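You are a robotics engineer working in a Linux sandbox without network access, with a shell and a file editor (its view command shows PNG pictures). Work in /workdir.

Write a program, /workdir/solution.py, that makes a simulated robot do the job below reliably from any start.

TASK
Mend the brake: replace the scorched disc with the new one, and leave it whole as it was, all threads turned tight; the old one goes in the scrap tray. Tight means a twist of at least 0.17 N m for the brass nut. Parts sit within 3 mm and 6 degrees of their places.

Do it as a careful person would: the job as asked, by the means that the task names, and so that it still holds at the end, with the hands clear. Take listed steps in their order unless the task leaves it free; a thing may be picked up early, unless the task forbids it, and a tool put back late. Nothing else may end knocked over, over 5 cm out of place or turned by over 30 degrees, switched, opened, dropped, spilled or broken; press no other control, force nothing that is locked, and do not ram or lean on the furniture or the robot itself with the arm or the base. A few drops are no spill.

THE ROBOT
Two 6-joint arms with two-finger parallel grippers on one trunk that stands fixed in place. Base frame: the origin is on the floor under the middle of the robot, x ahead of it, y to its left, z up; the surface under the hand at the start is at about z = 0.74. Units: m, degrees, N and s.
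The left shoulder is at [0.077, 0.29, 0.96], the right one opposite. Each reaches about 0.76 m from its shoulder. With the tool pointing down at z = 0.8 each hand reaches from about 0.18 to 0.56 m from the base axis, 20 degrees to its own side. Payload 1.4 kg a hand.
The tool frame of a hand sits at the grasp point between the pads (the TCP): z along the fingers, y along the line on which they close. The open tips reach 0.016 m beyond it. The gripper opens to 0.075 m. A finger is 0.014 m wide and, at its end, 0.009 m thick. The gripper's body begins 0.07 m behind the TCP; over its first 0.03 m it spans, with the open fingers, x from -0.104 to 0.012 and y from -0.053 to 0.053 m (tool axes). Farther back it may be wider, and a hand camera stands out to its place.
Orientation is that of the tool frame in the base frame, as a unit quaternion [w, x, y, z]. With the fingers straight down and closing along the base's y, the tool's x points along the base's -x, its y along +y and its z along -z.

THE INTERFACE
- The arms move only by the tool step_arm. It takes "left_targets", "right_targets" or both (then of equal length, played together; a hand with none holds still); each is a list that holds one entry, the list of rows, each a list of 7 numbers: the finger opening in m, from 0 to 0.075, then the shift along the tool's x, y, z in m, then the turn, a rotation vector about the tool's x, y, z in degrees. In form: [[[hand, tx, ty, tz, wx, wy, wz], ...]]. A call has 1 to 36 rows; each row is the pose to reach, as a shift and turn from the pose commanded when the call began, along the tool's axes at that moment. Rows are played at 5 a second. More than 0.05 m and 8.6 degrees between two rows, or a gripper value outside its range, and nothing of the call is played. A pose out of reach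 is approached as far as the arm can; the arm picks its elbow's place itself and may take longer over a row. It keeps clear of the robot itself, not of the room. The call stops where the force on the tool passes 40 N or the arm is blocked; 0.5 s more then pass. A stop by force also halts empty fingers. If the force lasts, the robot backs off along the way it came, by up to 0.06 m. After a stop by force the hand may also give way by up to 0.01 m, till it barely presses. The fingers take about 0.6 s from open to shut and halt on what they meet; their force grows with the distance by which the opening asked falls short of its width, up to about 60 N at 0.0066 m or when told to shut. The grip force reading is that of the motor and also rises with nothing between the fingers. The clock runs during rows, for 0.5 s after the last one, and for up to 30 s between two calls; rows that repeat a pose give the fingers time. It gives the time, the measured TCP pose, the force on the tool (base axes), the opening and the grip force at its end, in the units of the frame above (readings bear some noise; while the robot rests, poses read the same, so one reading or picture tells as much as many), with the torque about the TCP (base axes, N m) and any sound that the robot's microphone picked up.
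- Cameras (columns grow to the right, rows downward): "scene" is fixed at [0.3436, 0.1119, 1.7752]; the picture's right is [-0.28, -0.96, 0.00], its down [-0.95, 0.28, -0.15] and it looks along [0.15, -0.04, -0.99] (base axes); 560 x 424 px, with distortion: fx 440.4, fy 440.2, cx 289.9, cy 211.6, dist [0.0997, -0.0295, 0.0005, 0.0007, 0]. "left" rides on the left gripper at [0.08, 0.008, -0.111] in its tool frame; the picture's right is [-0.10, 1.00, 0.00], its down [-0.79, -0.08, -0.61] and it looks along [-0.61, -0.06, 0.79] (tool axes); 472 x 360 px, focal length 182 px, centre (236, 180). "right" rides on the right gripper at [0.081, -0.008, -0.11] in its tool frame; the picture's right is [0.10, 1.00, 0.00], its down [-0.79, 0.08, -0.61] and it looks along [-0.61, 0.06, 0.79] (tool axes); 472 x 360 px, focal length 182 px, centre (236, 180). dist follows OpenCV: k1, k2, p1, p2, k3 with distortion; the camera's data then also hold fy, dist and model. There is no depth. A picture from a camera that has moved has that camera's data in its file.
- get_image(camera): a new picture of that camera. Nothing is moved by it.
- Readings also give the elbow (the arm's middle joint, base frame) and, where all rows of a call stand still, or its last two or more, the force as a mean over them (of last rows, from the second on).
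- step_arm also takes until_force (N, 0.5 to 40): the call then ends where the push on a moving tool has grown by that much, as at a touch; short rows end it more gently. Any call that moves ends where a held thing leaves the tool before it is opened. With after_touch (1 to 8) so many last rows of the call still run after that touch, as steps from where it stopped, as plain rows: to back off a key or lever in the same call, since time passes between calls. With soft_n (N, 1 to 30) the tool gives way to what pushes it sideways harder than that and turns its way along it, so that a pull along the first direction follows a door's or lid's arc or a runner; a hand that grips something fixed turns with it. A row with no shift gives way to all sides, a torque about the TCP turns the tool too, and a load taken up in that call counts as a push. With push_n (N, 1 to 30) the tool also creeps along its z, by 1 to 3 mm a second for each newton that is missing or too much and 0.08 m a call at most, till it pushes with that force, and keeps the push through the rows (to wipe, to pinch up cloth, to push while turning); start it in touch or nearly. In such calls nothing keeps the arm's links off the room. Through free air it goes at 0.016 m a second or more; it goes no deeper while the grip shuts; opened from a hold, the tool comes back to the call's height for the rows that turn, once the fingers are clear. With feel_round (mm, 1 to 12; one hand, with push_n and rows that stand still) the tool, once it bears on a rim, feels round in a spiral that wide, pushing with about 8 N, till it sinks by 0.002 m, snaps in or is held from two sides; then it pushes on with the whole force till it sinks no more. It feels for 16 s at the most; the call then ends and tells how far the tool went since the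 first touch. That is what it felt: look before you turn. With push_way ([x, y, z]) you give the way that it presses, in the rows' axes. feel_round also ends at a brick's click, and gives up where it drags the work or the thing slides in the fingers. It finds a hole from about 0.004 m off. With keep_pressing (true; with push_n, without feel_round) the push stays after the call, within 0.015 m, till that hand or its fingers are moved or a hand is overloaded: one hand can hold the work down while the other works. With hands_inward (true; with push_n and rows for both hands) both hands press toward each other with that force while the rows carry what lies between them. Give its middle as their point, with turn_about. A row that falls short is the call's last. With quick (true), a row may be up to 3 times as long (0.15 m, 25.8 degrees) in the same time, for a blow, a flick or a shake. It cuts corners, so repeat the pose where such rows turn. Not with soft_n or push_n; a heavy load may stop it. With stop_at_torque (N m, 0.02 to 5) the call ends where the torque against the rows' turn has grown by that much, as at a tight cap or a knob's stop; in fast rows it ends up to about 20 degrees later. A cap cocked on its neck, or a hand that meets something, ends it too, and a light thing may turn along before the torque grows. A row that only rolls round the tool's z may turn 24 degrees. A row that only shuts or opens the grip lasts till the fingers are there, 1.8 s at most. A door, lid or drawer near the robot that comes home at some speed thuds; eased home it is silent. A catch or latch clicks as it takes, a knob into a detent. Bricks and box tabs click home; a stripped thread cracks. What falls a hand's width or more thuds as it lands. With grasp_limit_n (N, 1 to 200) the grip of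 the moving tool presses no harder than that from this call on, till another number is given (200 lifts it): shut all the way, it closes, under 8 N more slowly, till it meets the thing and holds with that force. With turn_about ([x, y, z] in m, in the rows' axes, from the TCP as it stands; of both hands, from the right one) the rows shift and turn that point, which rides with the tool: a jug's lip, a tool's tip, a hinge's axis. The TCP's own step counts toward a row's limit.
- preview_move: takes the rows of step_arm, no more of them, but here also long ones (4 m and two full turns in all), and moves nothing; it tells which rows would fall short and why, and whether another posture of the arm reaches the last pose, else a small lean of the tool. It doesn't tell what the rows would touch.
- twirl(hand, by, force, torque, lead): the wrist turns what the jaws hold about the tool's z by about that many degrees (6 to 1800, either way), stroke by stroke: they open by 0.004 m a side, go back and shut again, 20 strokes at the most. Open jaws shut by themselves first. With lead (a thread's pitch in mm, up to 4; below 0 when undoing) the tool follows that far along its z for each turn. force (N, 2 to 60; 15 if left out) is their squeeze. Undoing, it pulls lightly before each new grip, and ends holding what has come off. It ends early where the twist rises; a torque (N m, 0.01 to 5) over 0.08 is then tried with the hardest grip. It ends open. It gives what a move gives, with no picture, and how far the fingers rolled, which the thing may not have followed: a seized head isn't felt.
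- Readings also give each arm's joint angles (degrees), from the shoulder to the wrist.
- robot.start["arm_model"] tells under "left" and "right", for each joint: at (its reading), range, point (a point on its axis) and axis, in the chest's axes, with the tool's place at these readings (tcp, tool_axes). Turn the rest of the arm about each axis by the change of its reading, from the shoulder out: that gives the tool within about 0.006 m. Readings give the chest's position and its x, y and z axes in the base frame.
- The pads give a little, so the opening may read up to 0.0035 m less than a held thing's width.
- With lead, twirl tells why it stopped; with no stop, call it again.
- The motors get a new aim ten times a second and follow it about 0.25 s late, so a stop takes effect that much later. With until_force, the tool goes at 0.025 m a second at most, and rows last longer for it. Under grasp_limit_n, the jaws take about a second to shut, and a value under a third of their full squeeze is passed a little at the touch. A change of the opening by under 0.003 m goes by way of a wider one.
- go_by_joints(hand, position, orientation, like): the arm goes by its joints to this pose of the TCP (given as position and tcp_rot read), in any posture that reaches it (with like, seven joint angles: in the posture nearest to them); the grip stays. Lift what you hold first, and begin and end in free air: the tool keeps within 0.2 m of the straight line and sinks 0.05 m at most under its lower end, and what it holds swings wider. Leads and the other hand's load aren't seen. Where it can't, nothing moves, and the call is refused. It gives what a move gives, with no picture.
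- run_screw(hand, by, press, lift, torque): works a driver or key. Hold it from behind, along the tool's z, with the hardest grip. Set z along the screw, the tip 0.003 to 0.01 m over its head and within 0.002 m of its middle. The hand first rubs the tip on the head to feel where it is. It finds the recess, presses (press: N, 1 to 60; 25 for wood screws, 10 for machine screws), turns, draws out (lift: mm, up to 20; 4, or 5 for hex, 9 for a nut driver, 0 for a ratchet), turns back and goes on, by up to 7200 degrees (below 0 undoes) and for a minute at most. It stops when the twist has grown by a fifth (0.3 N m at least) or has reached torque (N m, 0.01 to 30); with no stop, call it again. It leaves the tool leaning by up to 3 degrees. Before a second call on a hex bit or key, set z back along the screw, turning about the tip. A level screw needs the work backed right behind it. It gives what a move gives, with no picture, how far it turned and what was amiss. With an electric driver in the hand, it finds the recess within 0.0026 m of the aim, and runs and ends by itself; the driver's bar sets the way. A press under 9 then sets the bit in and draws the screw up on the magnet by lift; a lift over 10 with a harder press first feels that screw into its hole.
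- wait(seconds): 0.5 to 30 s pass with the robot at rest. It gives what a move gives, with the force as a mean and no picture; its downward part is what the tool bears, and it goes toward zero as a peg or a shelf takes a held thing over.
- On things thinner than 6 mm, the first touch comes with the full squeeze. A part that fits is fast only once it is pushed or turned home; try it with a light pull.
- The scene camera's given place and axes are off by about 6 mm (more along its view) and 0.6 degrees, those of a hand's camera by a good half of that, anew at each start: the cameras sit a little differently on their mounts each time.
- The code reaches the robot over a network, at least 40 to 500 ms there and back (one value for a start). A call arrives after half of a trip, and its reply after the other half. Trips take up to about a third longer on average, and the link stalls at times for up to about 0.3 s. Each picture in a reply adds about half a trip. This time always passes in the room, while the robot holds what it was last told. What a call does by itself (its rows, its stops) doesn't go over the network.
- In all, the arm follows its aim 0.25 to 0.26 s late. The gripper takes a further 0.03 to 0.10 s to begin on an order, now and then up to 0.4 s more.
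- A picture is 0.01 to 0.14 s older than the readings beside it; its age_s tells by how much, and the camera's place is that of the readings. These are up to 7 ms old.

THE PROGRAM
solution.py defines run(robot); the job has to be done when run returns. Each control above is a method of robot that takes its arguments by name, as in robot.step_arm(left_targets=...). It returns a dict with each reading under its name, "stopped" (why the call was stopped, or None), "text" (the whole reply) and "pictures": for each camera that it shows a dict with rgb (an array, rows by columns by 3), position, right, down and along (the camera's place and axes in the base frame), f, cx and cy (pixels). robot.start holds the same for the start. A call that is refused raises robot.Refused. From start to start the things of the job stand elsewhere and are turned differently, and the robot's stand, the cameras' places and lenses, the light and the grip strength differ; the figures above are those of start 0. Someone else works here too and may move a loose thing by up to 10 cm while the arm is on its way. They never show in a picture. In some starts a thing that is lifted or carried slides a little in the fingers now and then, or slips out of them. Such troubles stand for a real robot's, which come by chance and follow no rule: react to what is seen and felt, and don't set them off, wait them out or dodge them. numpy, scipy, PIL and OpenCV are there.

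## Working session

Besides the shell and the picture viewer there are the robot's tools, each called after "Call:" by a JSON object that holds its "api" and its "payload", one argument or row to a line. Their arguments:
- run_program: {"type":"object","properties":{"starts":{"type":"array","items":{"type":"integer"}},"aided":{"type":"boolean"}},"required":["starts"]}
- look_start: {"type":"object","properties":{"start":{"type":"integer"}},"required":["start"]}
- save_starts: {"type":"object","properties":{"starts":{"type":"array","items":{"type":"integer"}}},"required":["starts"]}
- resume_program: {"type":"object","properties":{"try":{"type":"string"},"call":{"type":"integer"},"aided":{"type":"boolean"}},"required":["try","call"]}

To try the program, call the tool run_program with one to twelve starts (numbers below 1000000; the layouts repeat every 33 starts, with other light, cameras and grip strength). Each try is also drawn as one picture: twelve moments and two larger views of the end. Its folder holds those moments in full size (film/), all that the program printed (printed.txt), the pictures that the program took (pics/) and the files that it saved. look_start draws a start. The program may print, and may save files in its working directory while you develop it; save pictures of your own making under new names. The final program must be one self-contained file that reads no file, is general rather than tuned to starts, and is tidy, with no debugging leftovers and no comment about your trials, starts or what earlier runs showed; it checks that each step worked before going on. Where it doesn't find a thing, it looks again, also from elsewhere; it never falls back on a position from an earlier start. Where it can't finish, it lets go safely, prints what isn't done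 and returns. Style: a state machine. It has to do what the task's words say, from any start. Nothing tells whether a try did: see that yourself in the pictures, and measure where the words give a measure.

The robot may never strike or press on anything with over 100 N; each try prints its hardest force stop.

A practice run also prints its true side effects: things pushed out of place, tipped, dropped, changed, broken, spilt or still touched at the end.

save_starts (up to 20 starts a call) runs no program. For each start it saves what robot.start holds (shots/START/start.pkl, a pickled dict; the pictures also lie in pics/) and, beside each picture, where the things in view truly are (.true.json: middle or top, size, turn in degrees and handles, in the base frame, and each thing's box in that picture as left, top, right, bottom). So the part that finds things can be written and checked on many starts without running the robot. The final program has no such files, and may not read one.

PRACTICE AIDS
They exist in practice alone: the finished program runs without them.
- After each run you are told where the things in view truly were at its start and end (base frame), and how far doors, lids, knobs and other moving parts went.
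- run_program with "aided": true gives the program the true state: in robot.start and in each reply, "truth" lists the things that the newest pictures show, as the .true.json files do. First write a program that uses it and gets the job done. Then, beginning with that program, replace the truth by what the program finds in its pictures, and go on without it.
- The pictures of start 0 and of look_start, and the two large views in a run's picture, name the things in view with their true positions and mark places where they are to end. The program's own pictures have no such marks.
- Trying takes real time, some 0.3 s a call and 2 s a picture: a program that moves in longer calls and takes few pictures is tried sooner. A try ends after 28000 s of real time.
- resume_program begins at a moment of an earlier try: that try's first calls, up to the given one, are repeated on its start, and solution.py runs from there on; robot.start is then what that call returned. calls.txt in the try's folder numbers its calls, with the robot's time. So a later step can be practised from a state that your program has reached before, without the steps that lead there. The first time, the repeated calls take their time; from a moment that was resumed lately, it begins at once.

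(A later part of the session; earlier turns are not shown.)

View /tmp/a.png

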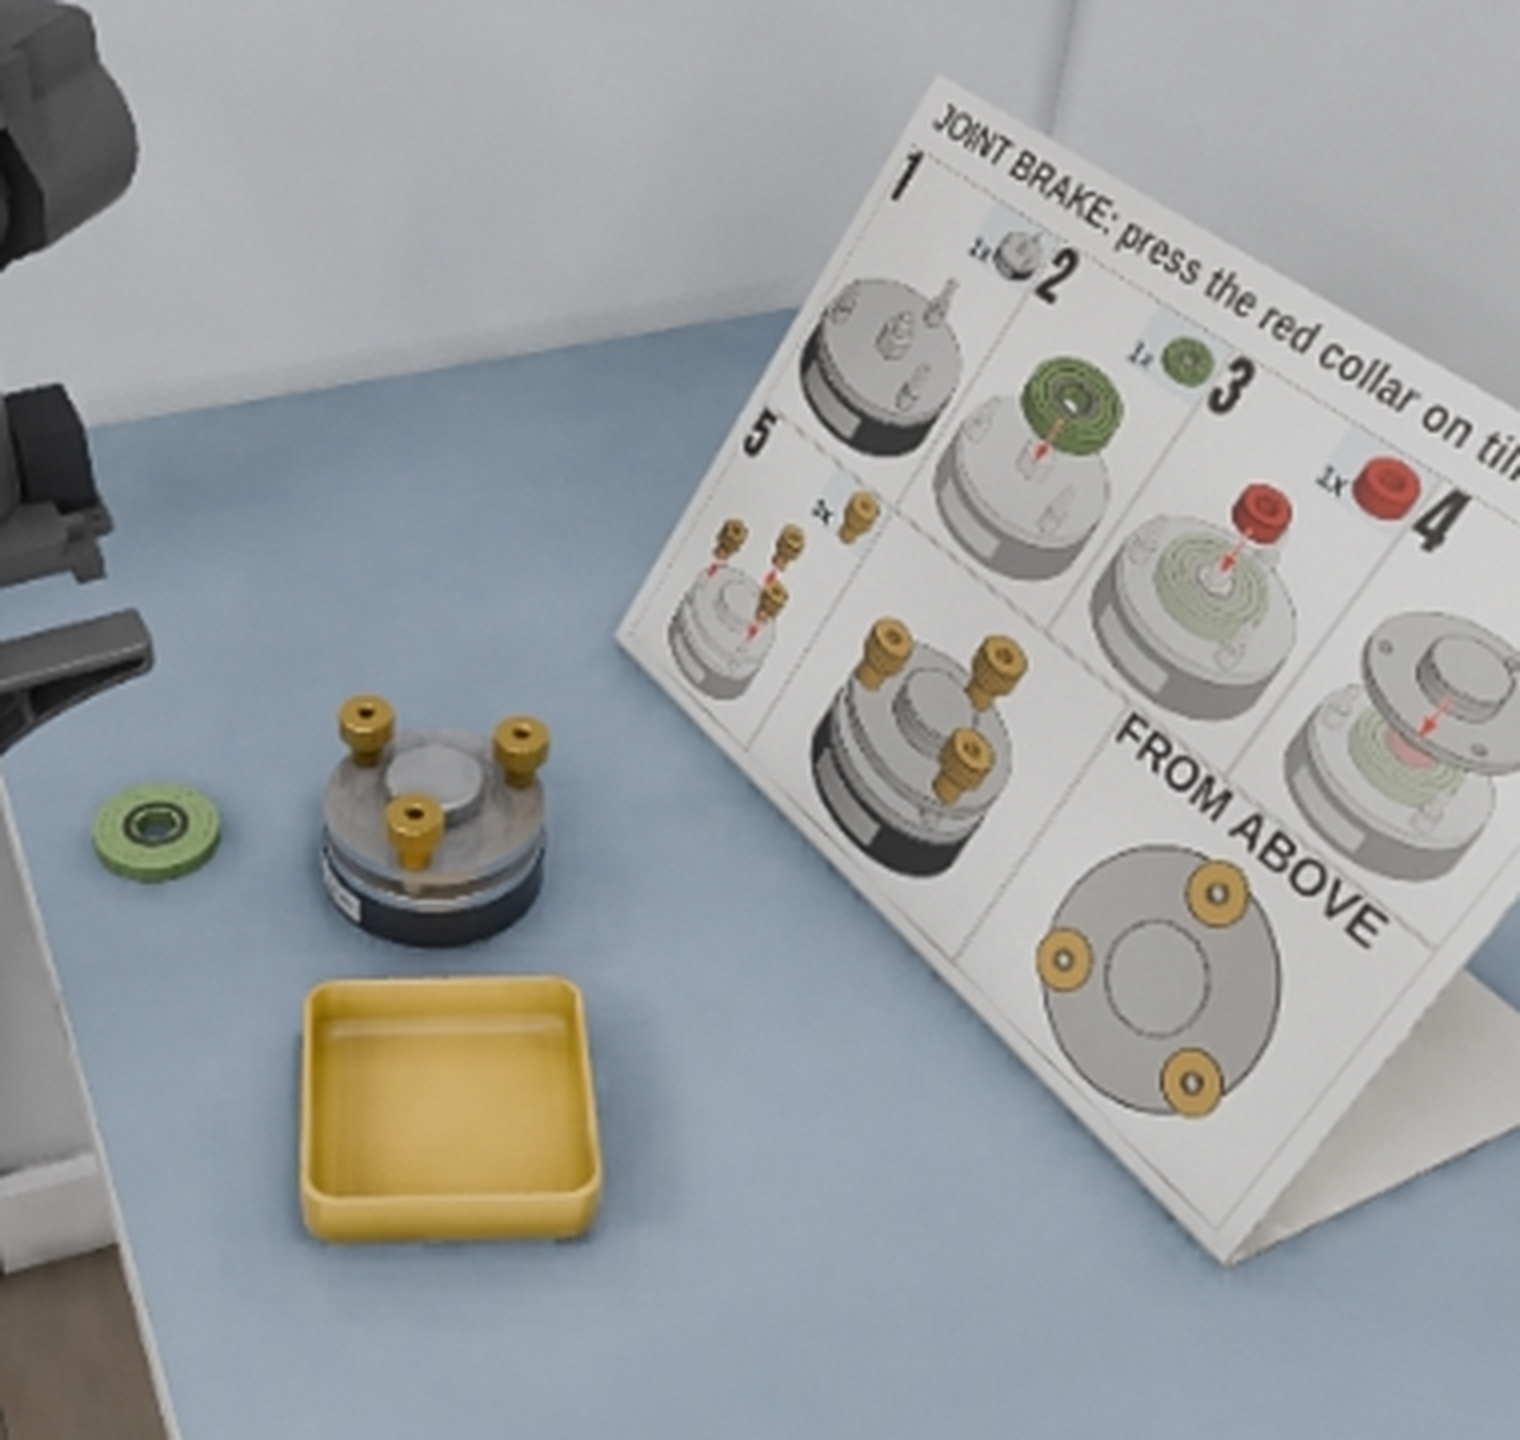

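View /tmp/m1.png

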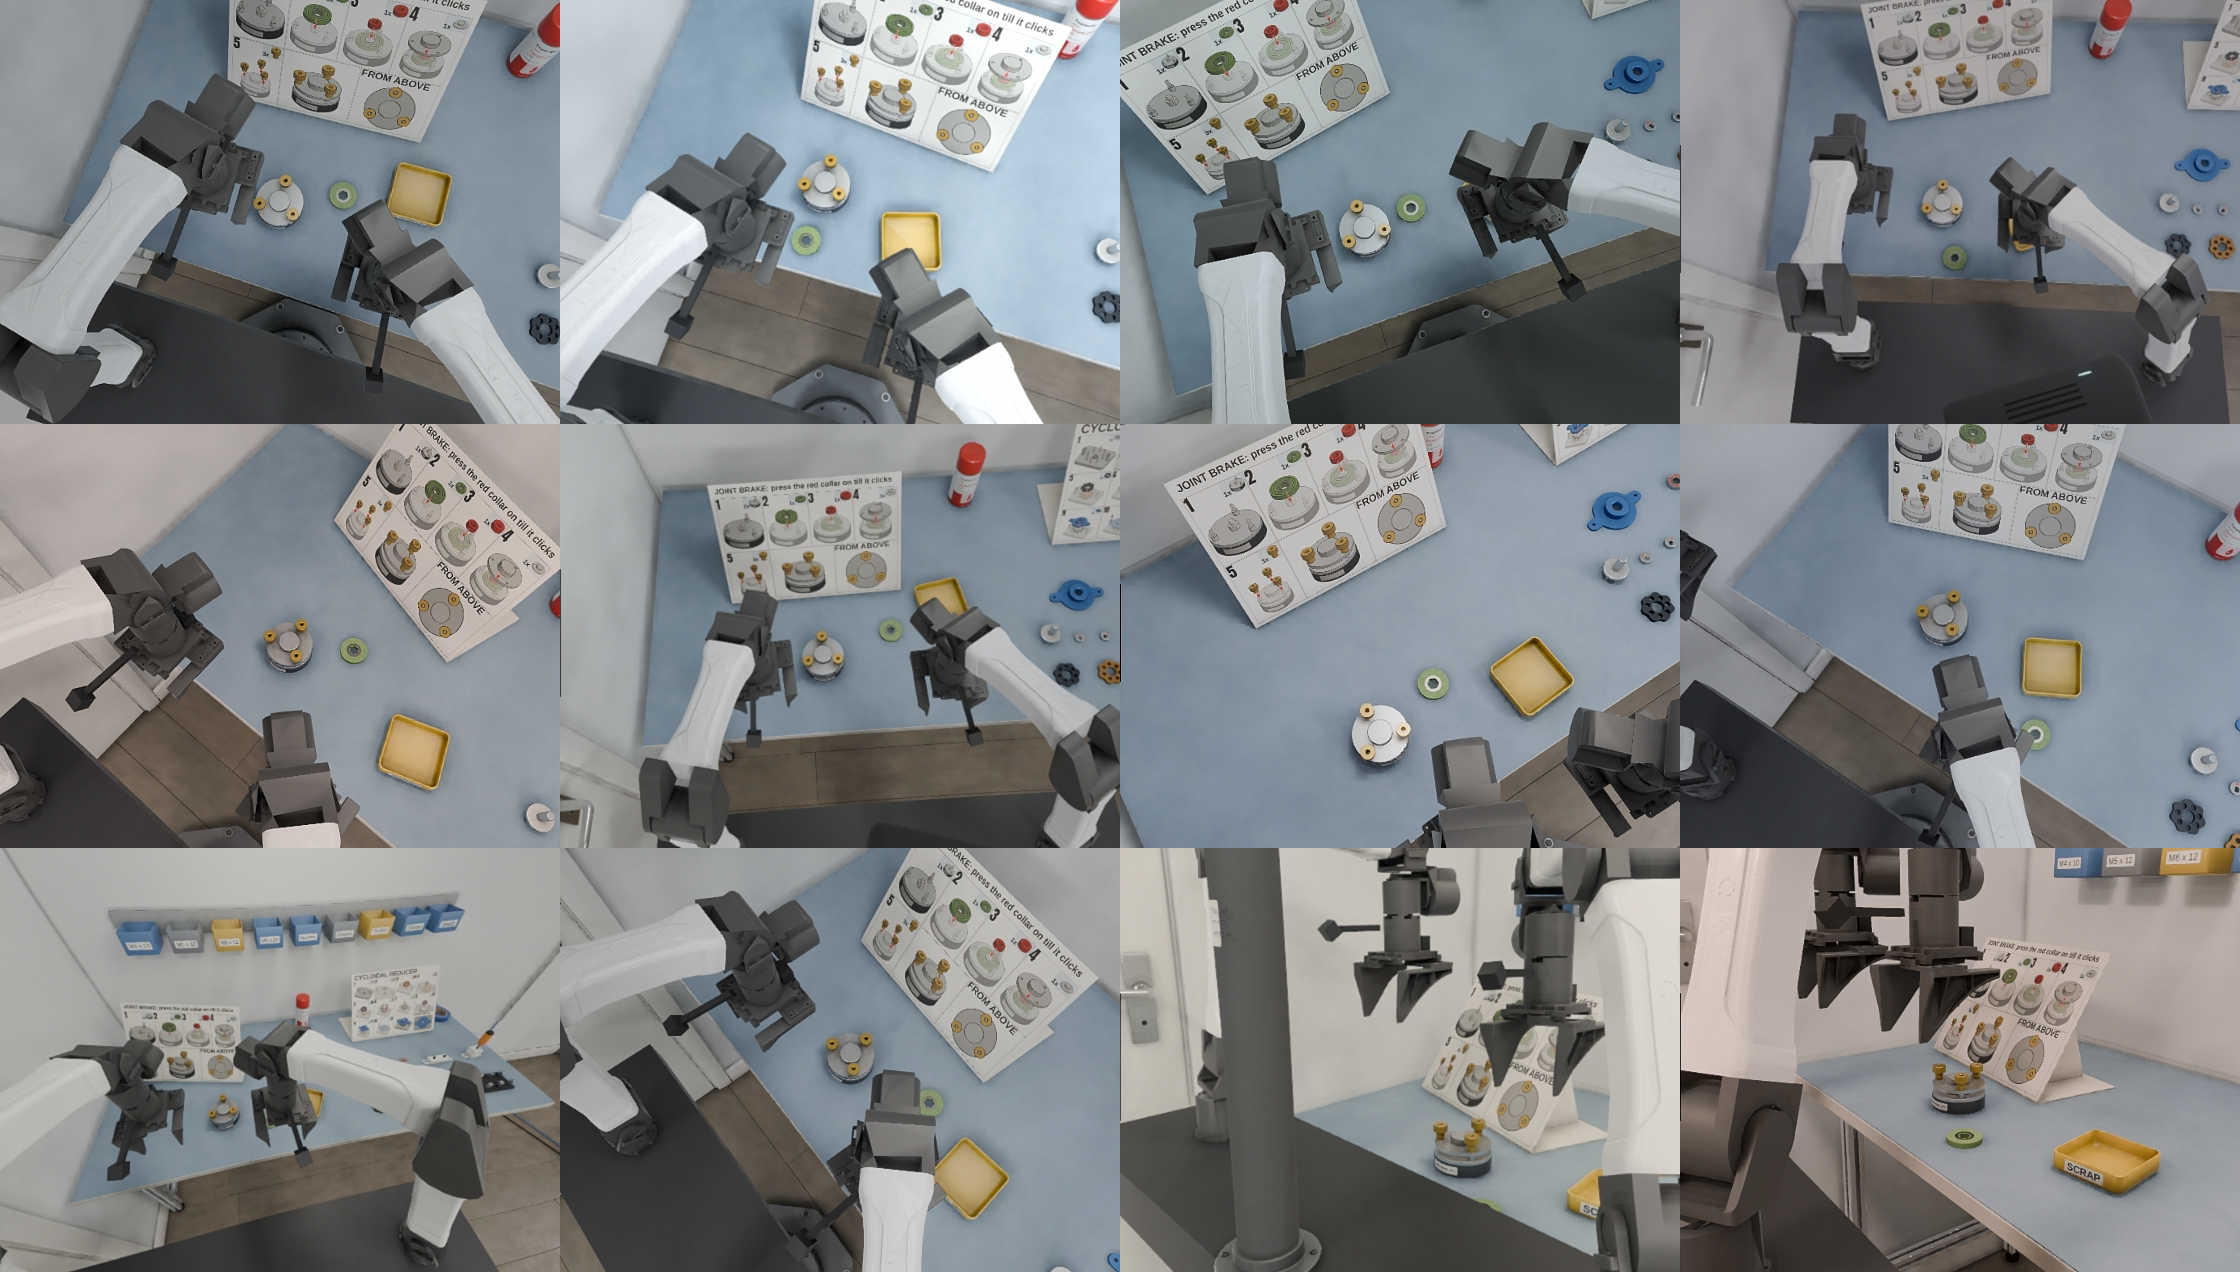

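```bash
cd /workdir; python3 -c "
from PIL import Image
im=Image.open('shots/30/pics/000_scene.png'); im.resize((im.width*3,im.height*3),Image.LANCZOS).save('/tmp/a.png')
im=Image.open('shots/0/pics/000_left.png'); im.resize((im.width*3,im.height*3),Image.LANCZOS).save('/tmp/b.png')
import json
for t in json.load(open('shots/30/pics/000_scene.true.json'))['things']: print(t)
for s in (12,22):
  for c in ['scene','left','right']:
    for t in json.load(open(f'shots/{s}/pics/000_{c}.true.json'))['things']: 
      if 'leaf' in t['name']: print(t)
"
```

```text
{'name': 'new disc', 'centre': [0.504, -0.034, 0.744], 'size': [0.056, 0.056, 0.009], 'yaw': -101.0, 'tilt': 0, 'foot_top_z': [0.74, 0.749], 'box': [319, 299, 358, 320]}
{'name': 'end plate', 'centre': [0.505, 0.11, 0.788], 'size': [0.094, 0.094, 0.018], 'yaw': -90.0, 'tilt': 0, 'foot_top_z': [0.779, 0.797], 'box': [263, 245, 319, 269]}
{'name': 'brass nut', 'centre': [0.544, 0.11, 0.798], 'size': [0.024, 0.024, 0.026], 'yaw': -90.0, 'tilt': 0, 'foot_top_z': [0.785, 0.811], 'box': [304, 236, 318, 253]}
{'name': 'brass nut', 'centre': [0.485, 0.144, 0.798], 'size': [0.024, 0.024, 0.026], 'yaw': -90.0, 'tilt': 0, 'foot_top_z': [0.785, 0.811], 'box': [264, 236, 278, 253]}
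{'name': 'brass nut', 'centre': [0.485, 0.076, 0.798], 'size': [0.024, 0.024, 0.026], 'yaw': -90.0, 'tilt': 0, 'foot_top_z': [0.785, 0.811], 'box': [283, 246, 298, 265]}
{'name': 'scorched disc', 'centre': [0.505, 0.11, 0.774], 'size': [0.056, 0.056, 0.009], 'yaw': -90.0, 'tilt': 0, 'foot_top_z': [0.77, 0.779], 'box': [278, 267, 305, 270]}
{'name': 'scrap tray', 'top': [0.616, -0.178, 0.744], 'size': [0.104, 0.104], 'yaw': -107.0}
{'name': 'brake body', 'centre': [0.505, 0.11, 0.767], 'size': [0.096, 0.096, 0.053], 'yaw': -90.0, 'tilt': 0, 'foot_top_z': [0.74, 0.793], 'box': [262, 262, 320, 291]}
{'name': 'scrap tray', 'centre': [0.616, -0.178, 0.754], 'size': [0.11, 0.11, 0.028], 'yaw': -107.0, 'tilt': 0, 'foot_top_z': [0.74, 0.768], 'box': [416, 296, 532, 357]}
{'name': 'brake leaflet', 'centre': [0.707, 0.139, 0.873], 'size': [0.42, 0.193, 0.265], 'yaw': -87.0, 'tilt': 0, 'foot_top_z': [0.74, 1.005], 'box': [227, -7, 488, 143]}
{'name': 'brake leaflet', 'centre': [0.707, 0.139, 0.873], 'size': [0.42, 0.193, 0.265], 'yaw': -87.0, 'tilt': 0, 'foot_top_z': [0.74, 1.005], 'box': [123, 192, 289, 323]}
{'name': 'brake leaflet', 'centre': [0.707, 0.139, 0.873], 'size': [0.42, 0.193, 0.265], 'yaw': -87.0, 'tilt': 0, 'foot_top_z': [0.74, 1.005], 'box': [200, 221, 363, 352]}
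{'name': 'brake leaflet', 'centre': [0.685, 0.278, 0.873], 'size': [0.42, 0.193, 0.265], 'yaw': -108.0, 'tilt': 0, 'foot_top_z': [0.74, 1.005], 'box': [301, 128, 488, 307]}
{'name': 'brake leaflet', 'centre': [0.685, 0.278, 0.873], 'size': [0.42, 0.193, 0.265], 'yaw': -108.0, 'tilt': 0, 'foot_top_z': [0.74, 1.005], 'box': [191, 185, 348, 335]}
{'name': 'brake leaflet', 'centre': [0.685, 0.278, 0.873], 'size': [0.42, 0.193, 0.265], 'yaw': -108.0, 'tilt': 0, 'foot_top_z': [0.74, 1.005], 'box': [245, 225, 407, 360]}
```

View /tmp/a.png

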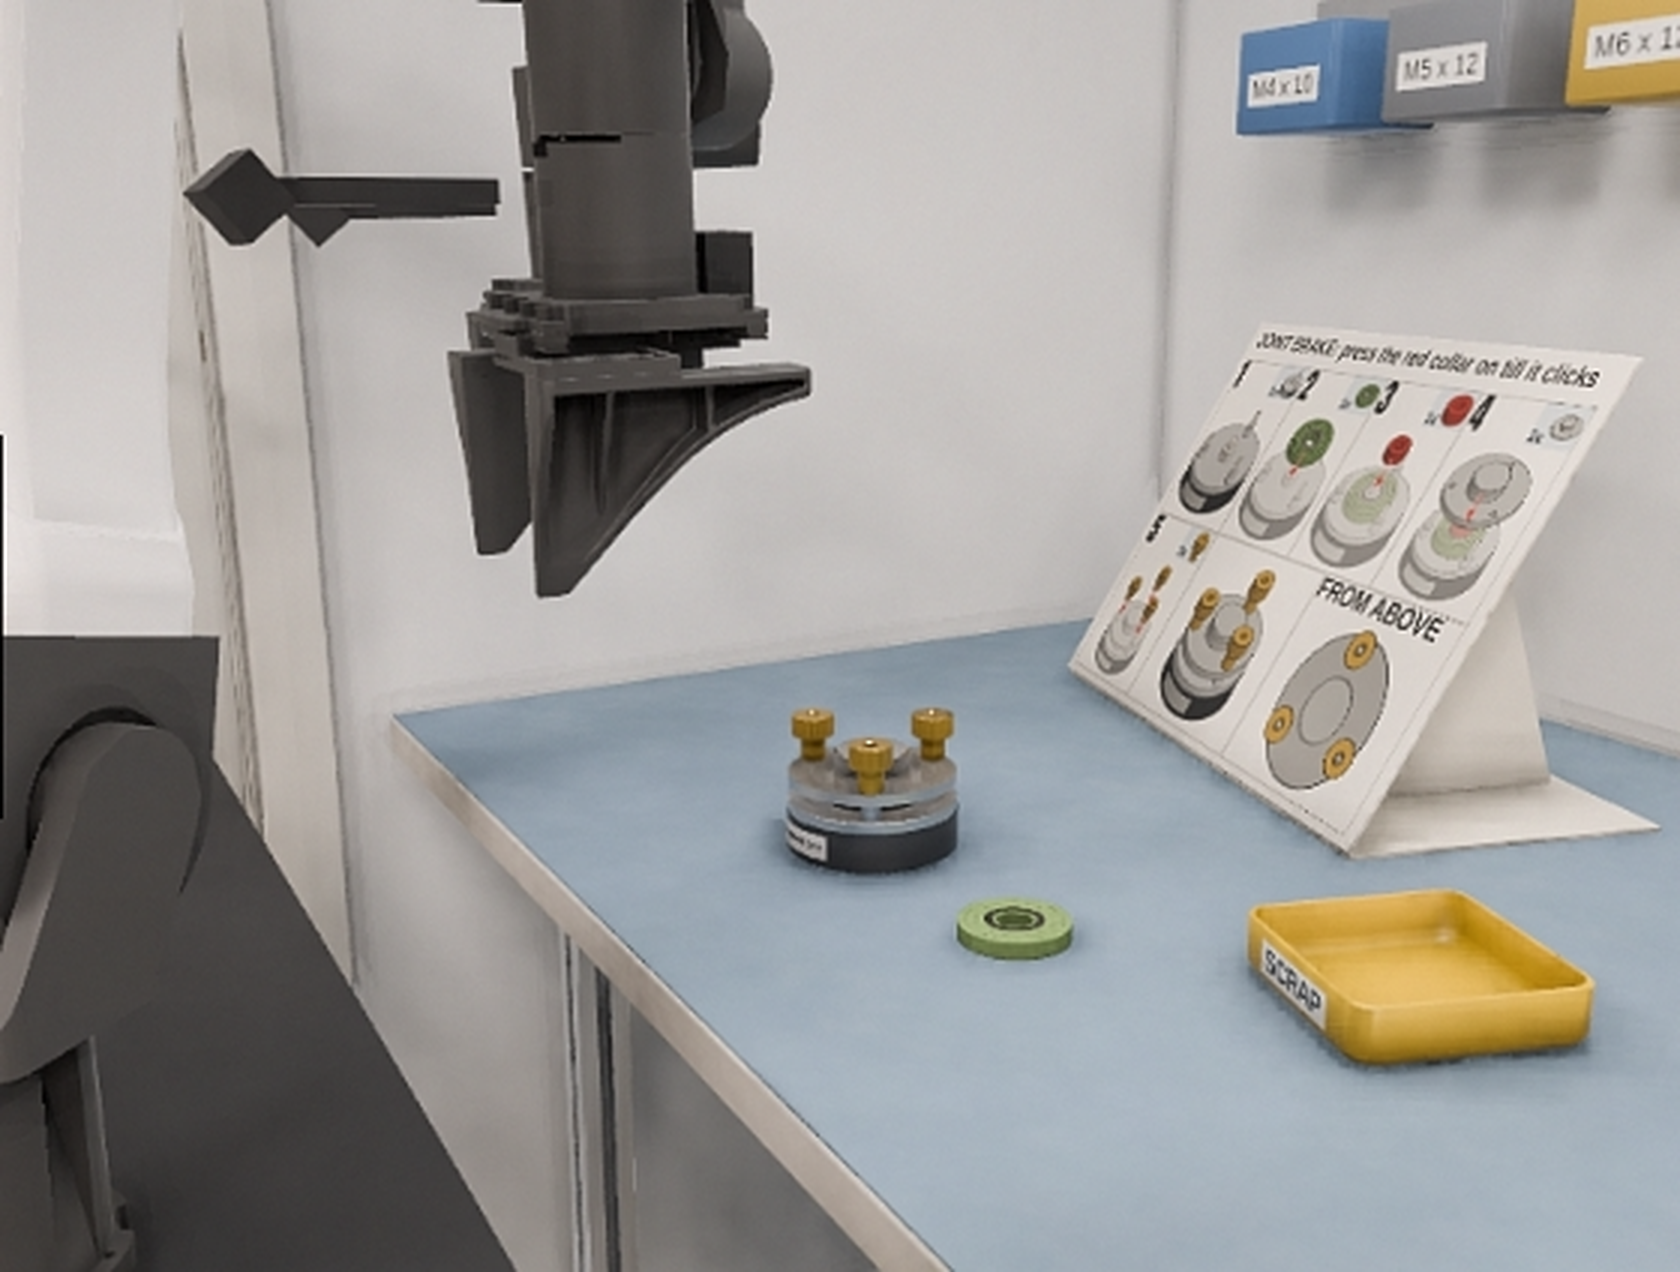

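View /tmp/b.png

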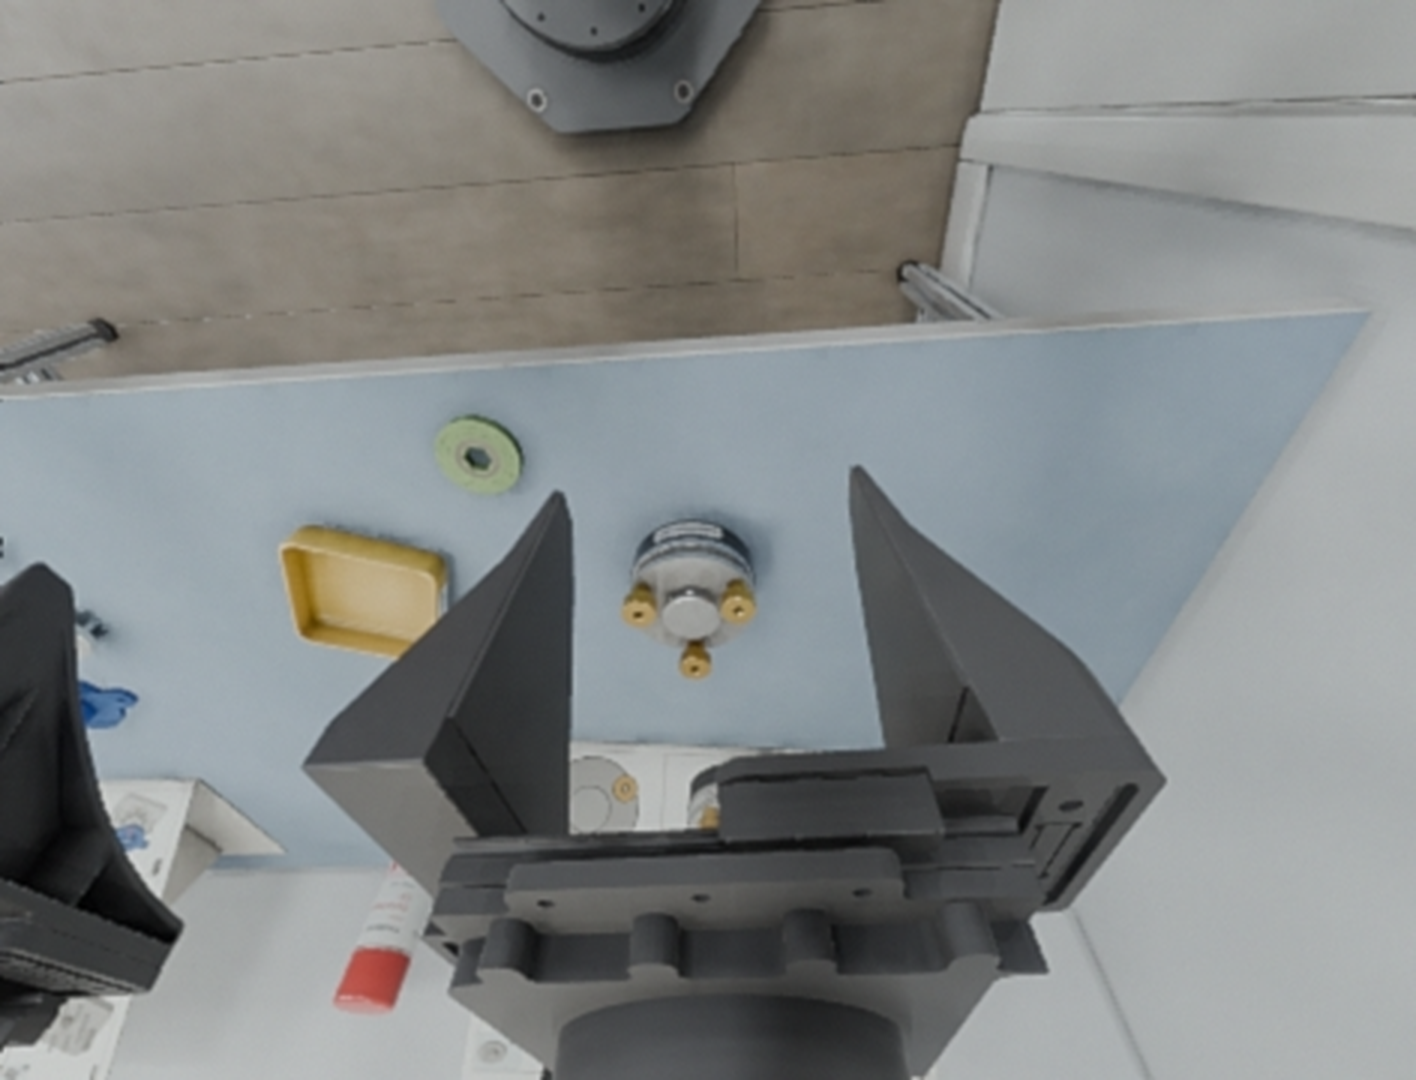

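```bash
mkdir -p /workdir/dev && cd /workdir && cat > dev/base.py <<'EOF'
import pickle, time
import numpy as np
from scipy.spatial.transform import Rotation as Rot
np.set_printoptions(precision=4, suppress=True, linewidth=200)
DOWN = np.diag([-1.0, 1.0, -1.0])
LOG = []
def Rz(a): return Rot.from_euler('z', a, degrees=True).as_matrix()
def Ry(a): return Rot.from_euler('y', a, degrees=True).as_matrix()
def quat2R(q): return Rot.from_quat([q[1], q[2], q[3], q[0]]).as_matrix()
def toolR(yaw, pitch): return Rz(yaw) @ Ry(-pitch) @ DOWN
class Bot:
    def __init__(s, robot):
        s.r = robot; s.last = robot.start; LOG.append(('start', {}, robot.start))
        s.open = {'left': robot.start['left_opening'], 'right': robot.start['right_opening']}
        s.open = {k: min(v, .075) for k, v in s.open.items()}
    def call(s, name, **kw):
        t = time.time()
        out = getattr(s.r, name)(**kw)
        LOG.append((name, kw, out))
        if 'left_position' in out: s.last = out
        s.dt = time.time() - t
        return out
    def pose(s, h): return np.array(s.last[h + '_position']), quat2R(s.last[h + '_tcp_rot'])
    def show(s, tag, h='left'):
        o = s.last; p, R = s.pose(h)
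        print(len(LOG) - 1, tag, 't', o['clock'], 'p', p, 'z', R[:, 2], 'F', o[h + '_wrist_force'], 'M', o[h + '_moment'], 'op', o[h + '_opening'], o[h + '_finger_force'], 'q', o[h + '_joint angles'], o['stopped'], 'dt %.1f' % s.dt, flush=True)
    def step(s, h, dp, dR=np.eye(3), opening=None, v=0.03, w=7, hold=0, **kw):
        p, R = s.pose(h)
        if opening is not None: s.open[h] = opening
        t = R.T @ np.asarray(dp, float); rv = np.degrees(Rot.from_matrix(R.T @ dR @ R).as_rotvec())
        n = int(max(1, np.ceil(np.linalg.norm(t) / v), np.ceil(np.linalg.norm(rv) / w)))
        rows = [[s.open[h], *(t * k / n), *(rv * k / n)] for k in range(1, n + 1)]
        rows += [rows[-1]] * hold
        return s.call('step_arm', **{h + '_targets': [[list(map(float, r)) for r in rows]]}, **kw)
    def goto(s, h, p1, R1, it=1, **kw):
        for i in range(it):
            p, R = s.pose(h)
            out = s.step(h, np.asarray(p1) - p, R1 @ R.T, **kw)
        return out
    def err(s, h, p1, R1):
        p, R = s.pose(h)
        return (p - p1) * 1000, np.degrees(Rot.from_matrix(R @ R1.T).as_rotvec())
def save():
    pickle.dump(LOG, open('log.pkl', 'wb'))
def thing(o, name): return [t for t in o['truth'] if t['name'] == name and 'centre' in t]
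EOF
cat > dev/e1.py <<'EOF'
def run(robot):
    try: main(robot)
    finally: save()
def main(robot):
    b = Bot(robot)
    print(type(robot.start['truth']), str(robot.start['truth'])[:300])
    c = np.array(thing(robot.start, 'brake body')[0]['centre'])
    h = 'left'
    first = True
    for (dz, yaw, pitch) in [(0.90, 0, 0), (0.85, 0, 0), (0.85, -60, 0), (0.85, 40, 0), (0.85, -20, 15), (0.85, -20, 30), (0.85,-65,30), (0.85,25,30)]:
        P = np.array([c[0], c[1], dz]); R = toolR(yaw, pitch)
        for i in range(3):
            o = b.goto(h, P, R)
            if first: print(o['text']); print(o.keys(), o['pictures'].keys()); first = False
            b.show('go'); print('   err', *b.err(h, P, R))
        o = b.call('get_image', camera='left'); print(o.keys(), b.dt)
    print(o['text'])
    for op in (0.06, 0.04, 0.024, 0.0):
        b.step(h, [0, 0, 0], opening=op, hold=3); b.show('grip')
        b.call('get_image', camera='left')
EOF
cat dev/base.py dev/e1.py > solution.py
```

```text
(no output)
```

Call:
{"api": "run_program", "payload": {
  "starts": [14],
  "aided": true
}}

```text
start 14: the program ran to its end; ended at 38 s after 40 calls; force stops 0; side effects: none; picture: runs/003_start14/film.png
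truly, at the start (base frame, m): new disc middle [0.423, 0.061, 0.744], turned -16.0 degrees; end plate middle [0.405, 0.16, 0.788], turned -90.0 degrees; brass nut middle [0.444, 0.16, 0.798], turned -90.0 degrees; brass nut middle [0.386, 0.194, 0.798], turned -90.0 degrees; brass nut middle [0.386, 0.126, 0.798], turned -90.0 degrees; scrap tray top [0.401, -0.108, 0.744], turned -148.0 degrees; scrap tray middle [0.401, -0.108, 0.754], turned -148.0 degrees; brake body middle [0.405, 0.16, 0.767], turned -90.0 degrees; steel cycloid disc middle [0.334, -0.399, 0.744], turned -55.0 degrees; output flange middle [0.435, -0.38, 0.769], turned -80.0 degrees
truly, at the end (base frame, m): new disc middle [0.423, 0.061, 0.744], turned -16.0 degrees; end plate middle [0.405, 0.16, 0.788], turned -90.0 degrees; brass nut middle [0.444, 0.16, 0.798], turned -90.0 degrees; brass nut middle [0.386, 0.194, 0.798], turned -90.0 degrees; brass nut middle [0.386, 0.126, 0.798], turned -90.0 degrees; scrap tray top [0.401, -0.108, 0.744], turned -148.0 degrees; brake body middle [0.405, 0.16, 0.767], turned -90.0 degrees; scrap tray middle [0.401, -0.108, 0.754], turned -148.0 degrees; brake leaflet middle [0.721, 0.246, 0.873], turned -78.0 degrees; steel cycloid disc middle [0.334, -0.399, 0.744], turned -55.0 degrees; output flange middle [0.435, -0.38, 0.769], turned -80.0 degrees
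6, -0.7] M [-0.04, -0.06, -0.04] op 0.0752 0.1 q [22.4, 12.8, 0.0, 123.9, 11.2, 91.3, 2.2] None dt 0.8
   err [ 8.  -3.1  3.5] [-0.7592 -2.061   0.0918]
dict_keys(['stopped', 'text', 'taken', 'truth', 'pictures']) 1.1776471138000488
25 go t 24.8 p [0.3987 0.163  0.8518] z [ 0.2445 -0.4306 -0.8688] F [-3.9, -0.5, 0.1] M [0.01, -0.04, 0.04] op 0.0752 0.1 q [17.5, 14.4, 0.0, 120.2, 22.7, 70.3, -40.5] None dt 1.2
   err [-6.3  3.   1.8] [ 0.6178 -0.5078  3.3088]
26 go t 25.6 p [0.4033 0.1596 0.8496] z [ 0.2061 -0.4512 -0.8683] F [-3.9, -1.3, -0.8] M [0.06, -0.05, 0.06] op 0.0752 0.1 q [17.2, 16.7, 0.0, 117.6, 24.9, 68.3, -45.1] None dt 0.8
   err [-1.7 -0.4 -0.4] [ 0.4293 -0.3036 -1.2393]
27 go t 26.4 p [0.4043 0.1598 0.8502] z [ 0.1978 -0.4574 -0.867 ] F [-4.6, -0.4, 0.3] M [0.04, -0.06, -0.03] op 0.0752 0.1 q [17.0, 17.0, 0.0, 117.0, 25.5, 67.7, -45.9] None dt 1.2
   err [-0.7 -0.2  0.2] [ 0.1676 -0.1111 -1.9071]
dict_keys(['stopped', 'text', 'taken', 'truth', 'pictures']) 0.8510928153991699
29 go t 29.8 p [0.4072 0.1578 0.8507] z [ 0.4496  0.171  -0.8767] F [-3.8, 2.5, 0.4] M [-0.04, -0.04, -0.09] op 0.0752 0.1 q [26.8, 17.6, 0.0, 115.7, 26.4, 110.8, 46.1] None dt 2.7
   err [ 2.2 -2.2  0.7] [-1.5175  0.7163 -2.1858]
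30 go t 30.6 p [0.4034 0.1607 0.8493] z [ 0.437   0.2202 -0.8721] F [-3.2, 3.2, -0.2] M [-0.02, 0.0, -0.07] op 0.0752 0.0 q [27.5, 18.0, 0.0, 115.4, 28.4, 113.4, 50.2] None dt 0.7
   err [-1.6  0.7 -0.7] [-0.2058  0.6807  1.5513]
31 go t 31.4 p [0.4033 0.1614 0.8495] z [ 0.4388  0.2272 -0.8694] F [-0.3, 0.2, -0.8] M [-0.04, 0.09, 0.03] op 0.0752 0.1 q [27.6, 18.0, 0.0, 115.4, 28.5, 113.8, 50.4] None dt 0.6
   err [-1.7  1.4 -0.5] [0.1436 0.5011 1.7574]
dict_keys(['stopped', 'text', 'taken', 'truth', 'pictures']) 1.2991633415222168
taken
33 grip t 33.1 p [0.4037 0.1611 0.8497] z [ 0.443   0.2256 -0.8677] F [-0.4, 0.4, 0.7] M [-0.03, 0.06, 0.03] op 0.0598 0.1 q [27.7, 18.0, 0.0, 115.4, 28.3, 113.9, 50.3] None dt 1.3
35 grip t 34.8 p [0.4038 0.1611 0.8497] z [ 0.4433  0.2252 -0.8676] F [-2.2, 1.8, 0.2] M [-0.04, 0.06, 0.03] op 0.0399 0.0 q [27.7, 18.0, 0.0, 115.4, 28.4, 113.9, 50.3] None dt 1.2
37 grip t 36.5 p [0.4038 0.1609 0.8497] z [ 0.4433  0.2252 -0.8676] F [-2.5, 2.1, -0.5] M [-0.09, 0.0, 0.03] op 0.024 0.1 q [27.7, 18.0, 0.0, 115.4, 28.4, 113.9, 50.3] None dt 1.3
39 grip t 38.2 p [0.4039 0.1608 0.8498] z [ 0.4433  0.2252 -0.8676] F [-2.4, 2.2, 0.4] M [-0.03, 0.06, 0.05] op 0.0 38.6 q [27.7, 18.1, 0.0, 115.4, 28.3, 113.9, 50.3] None dt 1.3
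```

```bash
cd /workdir; ls runs/003_start14 runs/003_start14/*/ | head -70; cat runs/003_start14/printed.txt | cut -c1-260 | head -75
```

```text
runs/003_start14:
calls.txt
film
film.png
log.pkl
pics
printed.txt
solution.py

runs/003_start14/film/:
00_0s.png
01_6s.png
02_6s.png
03_14s.png
04_20s.png
05_20s.png
06_26s.png
07_26s.png
08_31s.png
09_37s.png
10_37s.png
11_38s.png

runs/003_start14/pics/:
000_left.json
000_left.png
000_right.json
000_right.png
000_scene.json
000_scene.png
004_left.json
004_left.png
009_left.json
009_left.png
013_left.json
013_left.png
018_left.json
018_left.png
023_left.json
023_left.png
027_left.json
027_left.png
032_left.json
032_left.png
037_left.json
037_left.png
039_left.json
039_left.png
041_left.json
041_left.png
044_left.json
044_left.png
046_left.json
046_left.png
<class 'list'> [{'name': 'new disc', 'centre': [0.423, 0.061, 0.744], 'size': [0.056, 0.056, 0.009], 'yaw': -16.0, 'tilt': 0, 'foot_top_z': [0.74, 0.749]}, {'name': 'end plate', 'centre': [0.405, 0.16, 0.788], 'size': [0.094, 0.094, 0.018], 'yaw': -90.0, 'tilt
clock: 2.0
left_position: [0.397, 0.1663, 0.9011]
left_tcp_rot: [-0.008, 0.006, 1.0, 0.0]
left_wrist_force: [-4.0, 1.2, -1.8]
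left_moment: [0.06, 0.07, -0.06]
left_opening: 0.0752
left_finger_force: 0.0
left_joint angles: [19.3, 31.8, 0.0, 81.9, 67.1, 89.8, 18.6]
left_elbow: [0.211, 0.2483, 1.1843]
right_position: [0.2668, -0.048, 0.9657]
right_tcp_rot: [-0.001, -0.007, 1.0, 0.005]
right_wrist_force: [-0.1, 0.4, 0.0]
right_moment: [0.01, 0.01, -0.02]
right_opening: 0.0752
right_finger_force: 0.0
right_joint angles: [45.0, 18.1, 0.0, 86.7, 74.8, 89.4, 44.2]
right_elbow: [0.1314, -0.2267, 1.2107]
left joints allow a turn about the tool's z of: [140.0, -100.0]
chest position: [-0.0001, 0.0001, 0.9599]
chest axes: [[1.0, 0.0, 0.0], [0.0, 1.0, 0.0], [0.0, 0.0, 1.0]]
dict_keys(['stopped', 'text', 'clock', 'left_position', 'left_tcp_rot', 'left_wrist_force', 'left_moment', 'left_opening', 'left_finger_force', 'left_joint angles', 'left_elbow', 'right_position', 'right_tcp_rot', 'right_wrist_force', 'right_moment', 'right_op
1 go t 2.0 p [0.397  0.1663 0.9011] z [-0.016   0.0001 -0.9999] F [-4.0, 1.2, -1.8] M [0.06, 0.07, -0.06] op 0.0752 0.0 q [19.3, 31.8, 0.0, 81.9, 67.1, 89.8, 18.6] None dt 1.9
   err [-8.   6.3  1.1] [ 0.      0.9167 -0.6875]
2 go t 2.7 p [0.4067 0.1583 0.9021] z [ 0.008 -0.006 -1.   ] F [-6.0, 2.6, -1.6] M [0.0, 0.03, -0.02] op 0.0752 0.1 q [19.9, 33.1, 0.0, 79.4, 67.0, 89.8, 19.9] None dt 0.7
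   err [ 1.7 -1.7  2.1] [-0.3438 -0.4584  0.    ]
3 go t 3.5 p [0.4072 0.1578 0.9016] z [ 0.008 -0.006 -1.   ] F [-3.0, 1.5, 0.8] M [-0.02, 0.1, -0.05] op 0.0752 0.1 q [19.9, 33.3, 0.0, 79.3, 66.9, 89.8, 20.1] None dt 0.8
   err [ 2.2 -2.2  1.6] [-0.3438 -0.4584  0.2292]
dict_keys(['stopped', 'text', 'taken', 'truth', 'pictures']) 1.186903476715088
5 go t 4.7 p [0.4047 0.1591 0.8541] z [-0.012   0.006  -0.9999] F [-0.3, 0.3, 0.4] M [-0.03, 0.08, -0.07] op 0.0752 0.1 q [19.9, 36.5, 0.0, 85.4, 58.9, 90.1, 20.1] None dt 0.9
   err [-0.3 -0.9  4.1] [0.3438 0.6875 0.2292]
6 go t 5.6 p [0.4096 0.1578 0.8481] z [ 0.014  -0.002  -0.9999] F [1.1, -0.6, 1.6] M [0.01, 0.08, -0.01] op 0.0752 0.2 q [19.9, 36.5, 0.0, 86.5, 56.2, 90.2, 20.1] None dt 0.7
   err [ 4.6 -2.2 -1.9] [-0.1146 -0.8021  0.2292]
7 go t 6.4 p [0.4094 0.1591 0.8465] z [ 0.012  -0.004  -0.9999] F [1.2, -1.3, 0.4] M [-0.02, 0.02, -0.02] op 0.0752 0.0 q [19.7, 36.5, 0.0, 86.9, 55.9, 90.1, 20.1] None dt 1.4
   err [ 4.4 -0.9 -3.5] [-0.2292 -0.6875  0.3438]
dict_keys(['stopped', 'text', 'taken', 'truth', 'pictures']) 0.8296000957489014
9 go t 8.9 p [0.4004 0.1624 0.8409] z [-0.0273  0.0127 -0.9995] F [3.9, -1.5, 0.2] M [0.0, -0.05, 0.08] op 0.0752 0.1 q [25.6, 36.4, 0.0, 89.0, 56.4, 90.0, -31.9] None dt 1.6
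   err [-4.6  2.4 -9.1] [0.76   1.5455 2.5137]
10 go t 9.6 p [0.4034 0.1597 0.8485] z [-0.0069  0.0041 -1.    ] F [3.8, -1.2, -0.6] M [-0.01, 0.03, 0.03] op 0.0752 0.1 q [26.1, 35.0, 0.0, 89.1, 56.4, 90.0, -35.2] None dt 0.8
   err [-1.6 -0.3 -1.5] [ 0.2291  0.3968 -1.4364]
11 go t 10.4 p [0.4046 0.1607 0.849 ] z [-0.0051  0.0031 -1.    ] F [2.9, -1.7, -1.1] M [0.01, 0.06, -0.05] op 0.0752 0.1 q [26.0, 34.9, 0.0, 89.1, 56.3, 90.0, -35.7] None dt 0.8
   err [-0.4  0.7 -1. ] [ 0.1718  0.2976 -1.6918]
dict_keys(['stopped', 'text', 'taken', 'truth', 'pictures']) 1.3409061431884766
13 go t 14.1 p [0.4025 0.1604 0.8515] z [-0.0006  0.0019 -1.    ] F [4.8, -1.2, -0.5] M [0.05, 0.02, -0.04] op 0.0752 0.1 q [16.7, 31.9, 0.0, 93.3, 54.8, 90.1, 54.0] None dt 2.7
   err [-2.5  0.4  1.5] [ 0.1077  0.0392 -2.6588]
14 go t 14.9 p [0.4073 0.159  0.8514] z [ 0.0096 -0.0028 -0.9999] F [4.3, -1.7, 0.0] M [0.05, 0.03, -0.06] op 0.0752 0.0 q [16.4, 31.8, 0.0, 93.4, 54.3, 90.0, 57.9] None dt 1.2
   err [ 2.3 -1.   1.4] [-0.1663 -0.5484  1.4743]
15 go t 15.6 p [0.4077 0.1591 0.8513] z [ 0.0089 -0.0009 -1.    ] F [2.9, -1.3, -0.8] M [0.09, -0.03, 0.04] op 0.0752 0.1 q [16.3, 31.8, 0.0, 93.4, 54.2, 90.0, 58.3] None dt 0.7
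   err [ 2.7 -0.9  1.3] [-0.0586 -0.509   1.9434]
dict_keys(['stopped', 'text', 'taken', 'truth', 'pictures']) 0.9398856163024902
17 go t 18.3 p [0.4026 0.1633 0.8487] z [ 0.2181 -0.0717 -0.9733] F [4.2, -1.6, -0.7] M [0.04, 0.07, 0.05] op 0.0752 0.0 q [21.6, 24.2, 0.0, 105.0, 37.5, 90.8, 4.0] None dt 2.3
   err [-2.4  3.3 -1.3] [0.3999 1.6924 2.4945]
18 go t 19.1 p [0.4054 0.1613 0.85  ] z [ 0.2449 -0.0924 -0.9651] F [4.4, -0.5, -1.0] M [0.06, -0.02, 0.01] op 0.0752 0.1 q [22.0, 23.2, 0.0, 106.2, 35.4, 90.4, 0.6] None dt 0.8
   err [0.4 1.3 0. ] [ 0.0873 -0.2197 -1.261 ]
19 go t 19.9 p [0.4057 0.1595 0.8496] z [ 0.2516 -0.097  -0.963 ] F [4.4, -1.7, -0.7] M [0.04, 0.07, -0.03] op 0.0752 0.1 q [22.3, 23.1, 0.0, 106.5, 34.7, 90.3, 0.3] None dt 0.8
   err [ 0.7 -0.5 -0.4] [-0.0324 -0.675  -1.8437]
dict_keys(['stopped', 'text', 'taken', 'truth', 'pictures']) 1.3038744926452637
21 go t 21.1 p [0.398  0.1614 0.8491] z [ 0.4353 -0.1681 -0.8845] F [3.2, -0.9, -0.4] M [0.03, 0.11, -0.05] op 0.0752 0.1 q [22.3, 13.0, 0.0, 123.2, 16.0, 90.5, 1.9] None dt 1.0
   err [-7.   1.4 -0.9] [ 0.3385  2.2055 -0.2841]
22 go t 21.9 p [0.4108 0.1558 0.853 ] z [ 0.4903 -0.1886 -0.8509] F [3.6, -1.2, -0.4] M [-0.02, 0.08, -0.03] op 0.0752 0.0 q [22.4, 12.8, 0.0, 123.8, 11.7, 90.7, 2.1] None dt 0.7
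   err [ 5.8 -4.2  3. ] [-1.0356 -1.4197 -0.2496]
23 go t 22.7 p [0.413  0.1569 0.8535] z [ 0.5009 -0.1816 -0.8462] F [4.3, -0.6, -0.7] M [-0.04, -0.06, -0.04] op 0.0752 0.1 q [22.4, 12.8, 0.0, 123.9, 11.2, 91.3, 2.2] None dt 0.8
   err [ 8.  -3.1  3.5] [-0.7592 -2.061   0.0918]
dict_keys(['stopped', 'text', 'taken', 'truth', 'pictures']) 1.1776471138000488
25 go t 24.8 p [0.3987 0.163  0.8518] z [ 0.2445 -0.4306 -0.8688] F [-3.9, -0.5, 0.1] M [0.01, -0.04, 0.04] op 0.0752 0.1 q [17.5, 14.4, 0.0, 120.2, 22.7, 70.3, -40.5] None dt 1.2
   err [-6.3  3.   1.8] [ 0.6178 -0.5078  3.3088]
26 go t 25.6 p [0.4033 0.1596 0.8496] z [ 0.2061 -0.4512 -0.8683] F [-3.9, -1.3, -0.8] M [0.06, -0.05, 0.06] op 0.0752 0.1 q [17.2, 16.7, 0.0, 117.6, 24.9, 68.3, -45.1] None dt 0.8
   err [-1.7 -0.4 -0.4] [ 0.4293 -0.3036 -1.2393]
27 go t 26.4 p [0.4043 0.1598 0.8502] z [ 0.1978 -0.4574 -0.867 ] F [-4.6, -0.4, 0.3] M [0.04, -0.06, -0.03] op 0.0752 0.1 q [17.0, 17.0, 0.0, 117.0, 25.5, 67.7, -45.9] None dt 1.2
   err [-0.7 -0.2  0.2] [ 0.1676 -0.1111 -1.9071]
dict_keys(['stopped', 'text', 'taken', 'truth', 'pictures']) 0.8510928153991699
29 go t 29.8 p [0.4072 0.1578 0.8507] z [ 0.4496  0.171  -0.8767] F [-3.8, 2.5, 0.4] M [-0.04, -0.04, -0.09] op 0.0752 0.1 q [26.8, 17.6, 0.0, 115.7, 26.4, 110.8, 46.1] None dt 2.7
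   err [ 2.2 -2.2  0.7] [-1.5175  0.7163 -2.1858]
30 go t 30.6 p [0.4034 0.1607 0.8493] z [ 0.437   0.2202 -0.8721] F [-3.2, 3.2, -0.2] M [-0.02, 0.0, -0.07] op 0.0752 0.0 q [27.5, 18.0, 0.0, 115.4, 28.4, 113.4, 50.2] None dt 0.7
   err [-1.6  0.7 -0.7] [-0.2058  0.6807  1.5513]
```

```bash
cd /workdir; cat > dev/mont.py <<'EOF'
import sys
from PIL import Image, ImageDraw
def mont(files, out, cols=3, scale=1.0, crop=None, labels=None):
    ims=[Image.open(f).convert('RGB') if isinstance(f,str) else Image.fromarray(f) for f in files]
    if crop: ims=[i.crop(crop) for i in ims]
    ims=[i.resize((int(i.width*scale),int(i.height*scale)),Image.BICUBIC) for i in ims]
    w=max(i.width for i in ims); h=max(i.height for i in ims)
    rows=(len(ims)+cols-1)//cols
    M=Image.new('RGB',(w*cols,h*rows))
    for k,i in enumerate(ims):
        l=labels[k] if labels else (files[k].split('/')[-1] if isinstance(files[k],str) else str(k))
        ImageDraw.Draw(i).text((3,3),str(l),fill=(255,0,255))
        M.paste(i,(w*(k%cols),h*(k//cols)))
    M.save(out)
EOF
python3 -c "
import sys; sys.path.insert(0,'dev')
from mont import mont; import glob
f=sorted(glob.glob('runs/003_start14/pics/*left.png'))[1:]
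mont(f,'/tmp/a.png',4,2.0,(116,70,356,270))"
```

```text
(no output)
```

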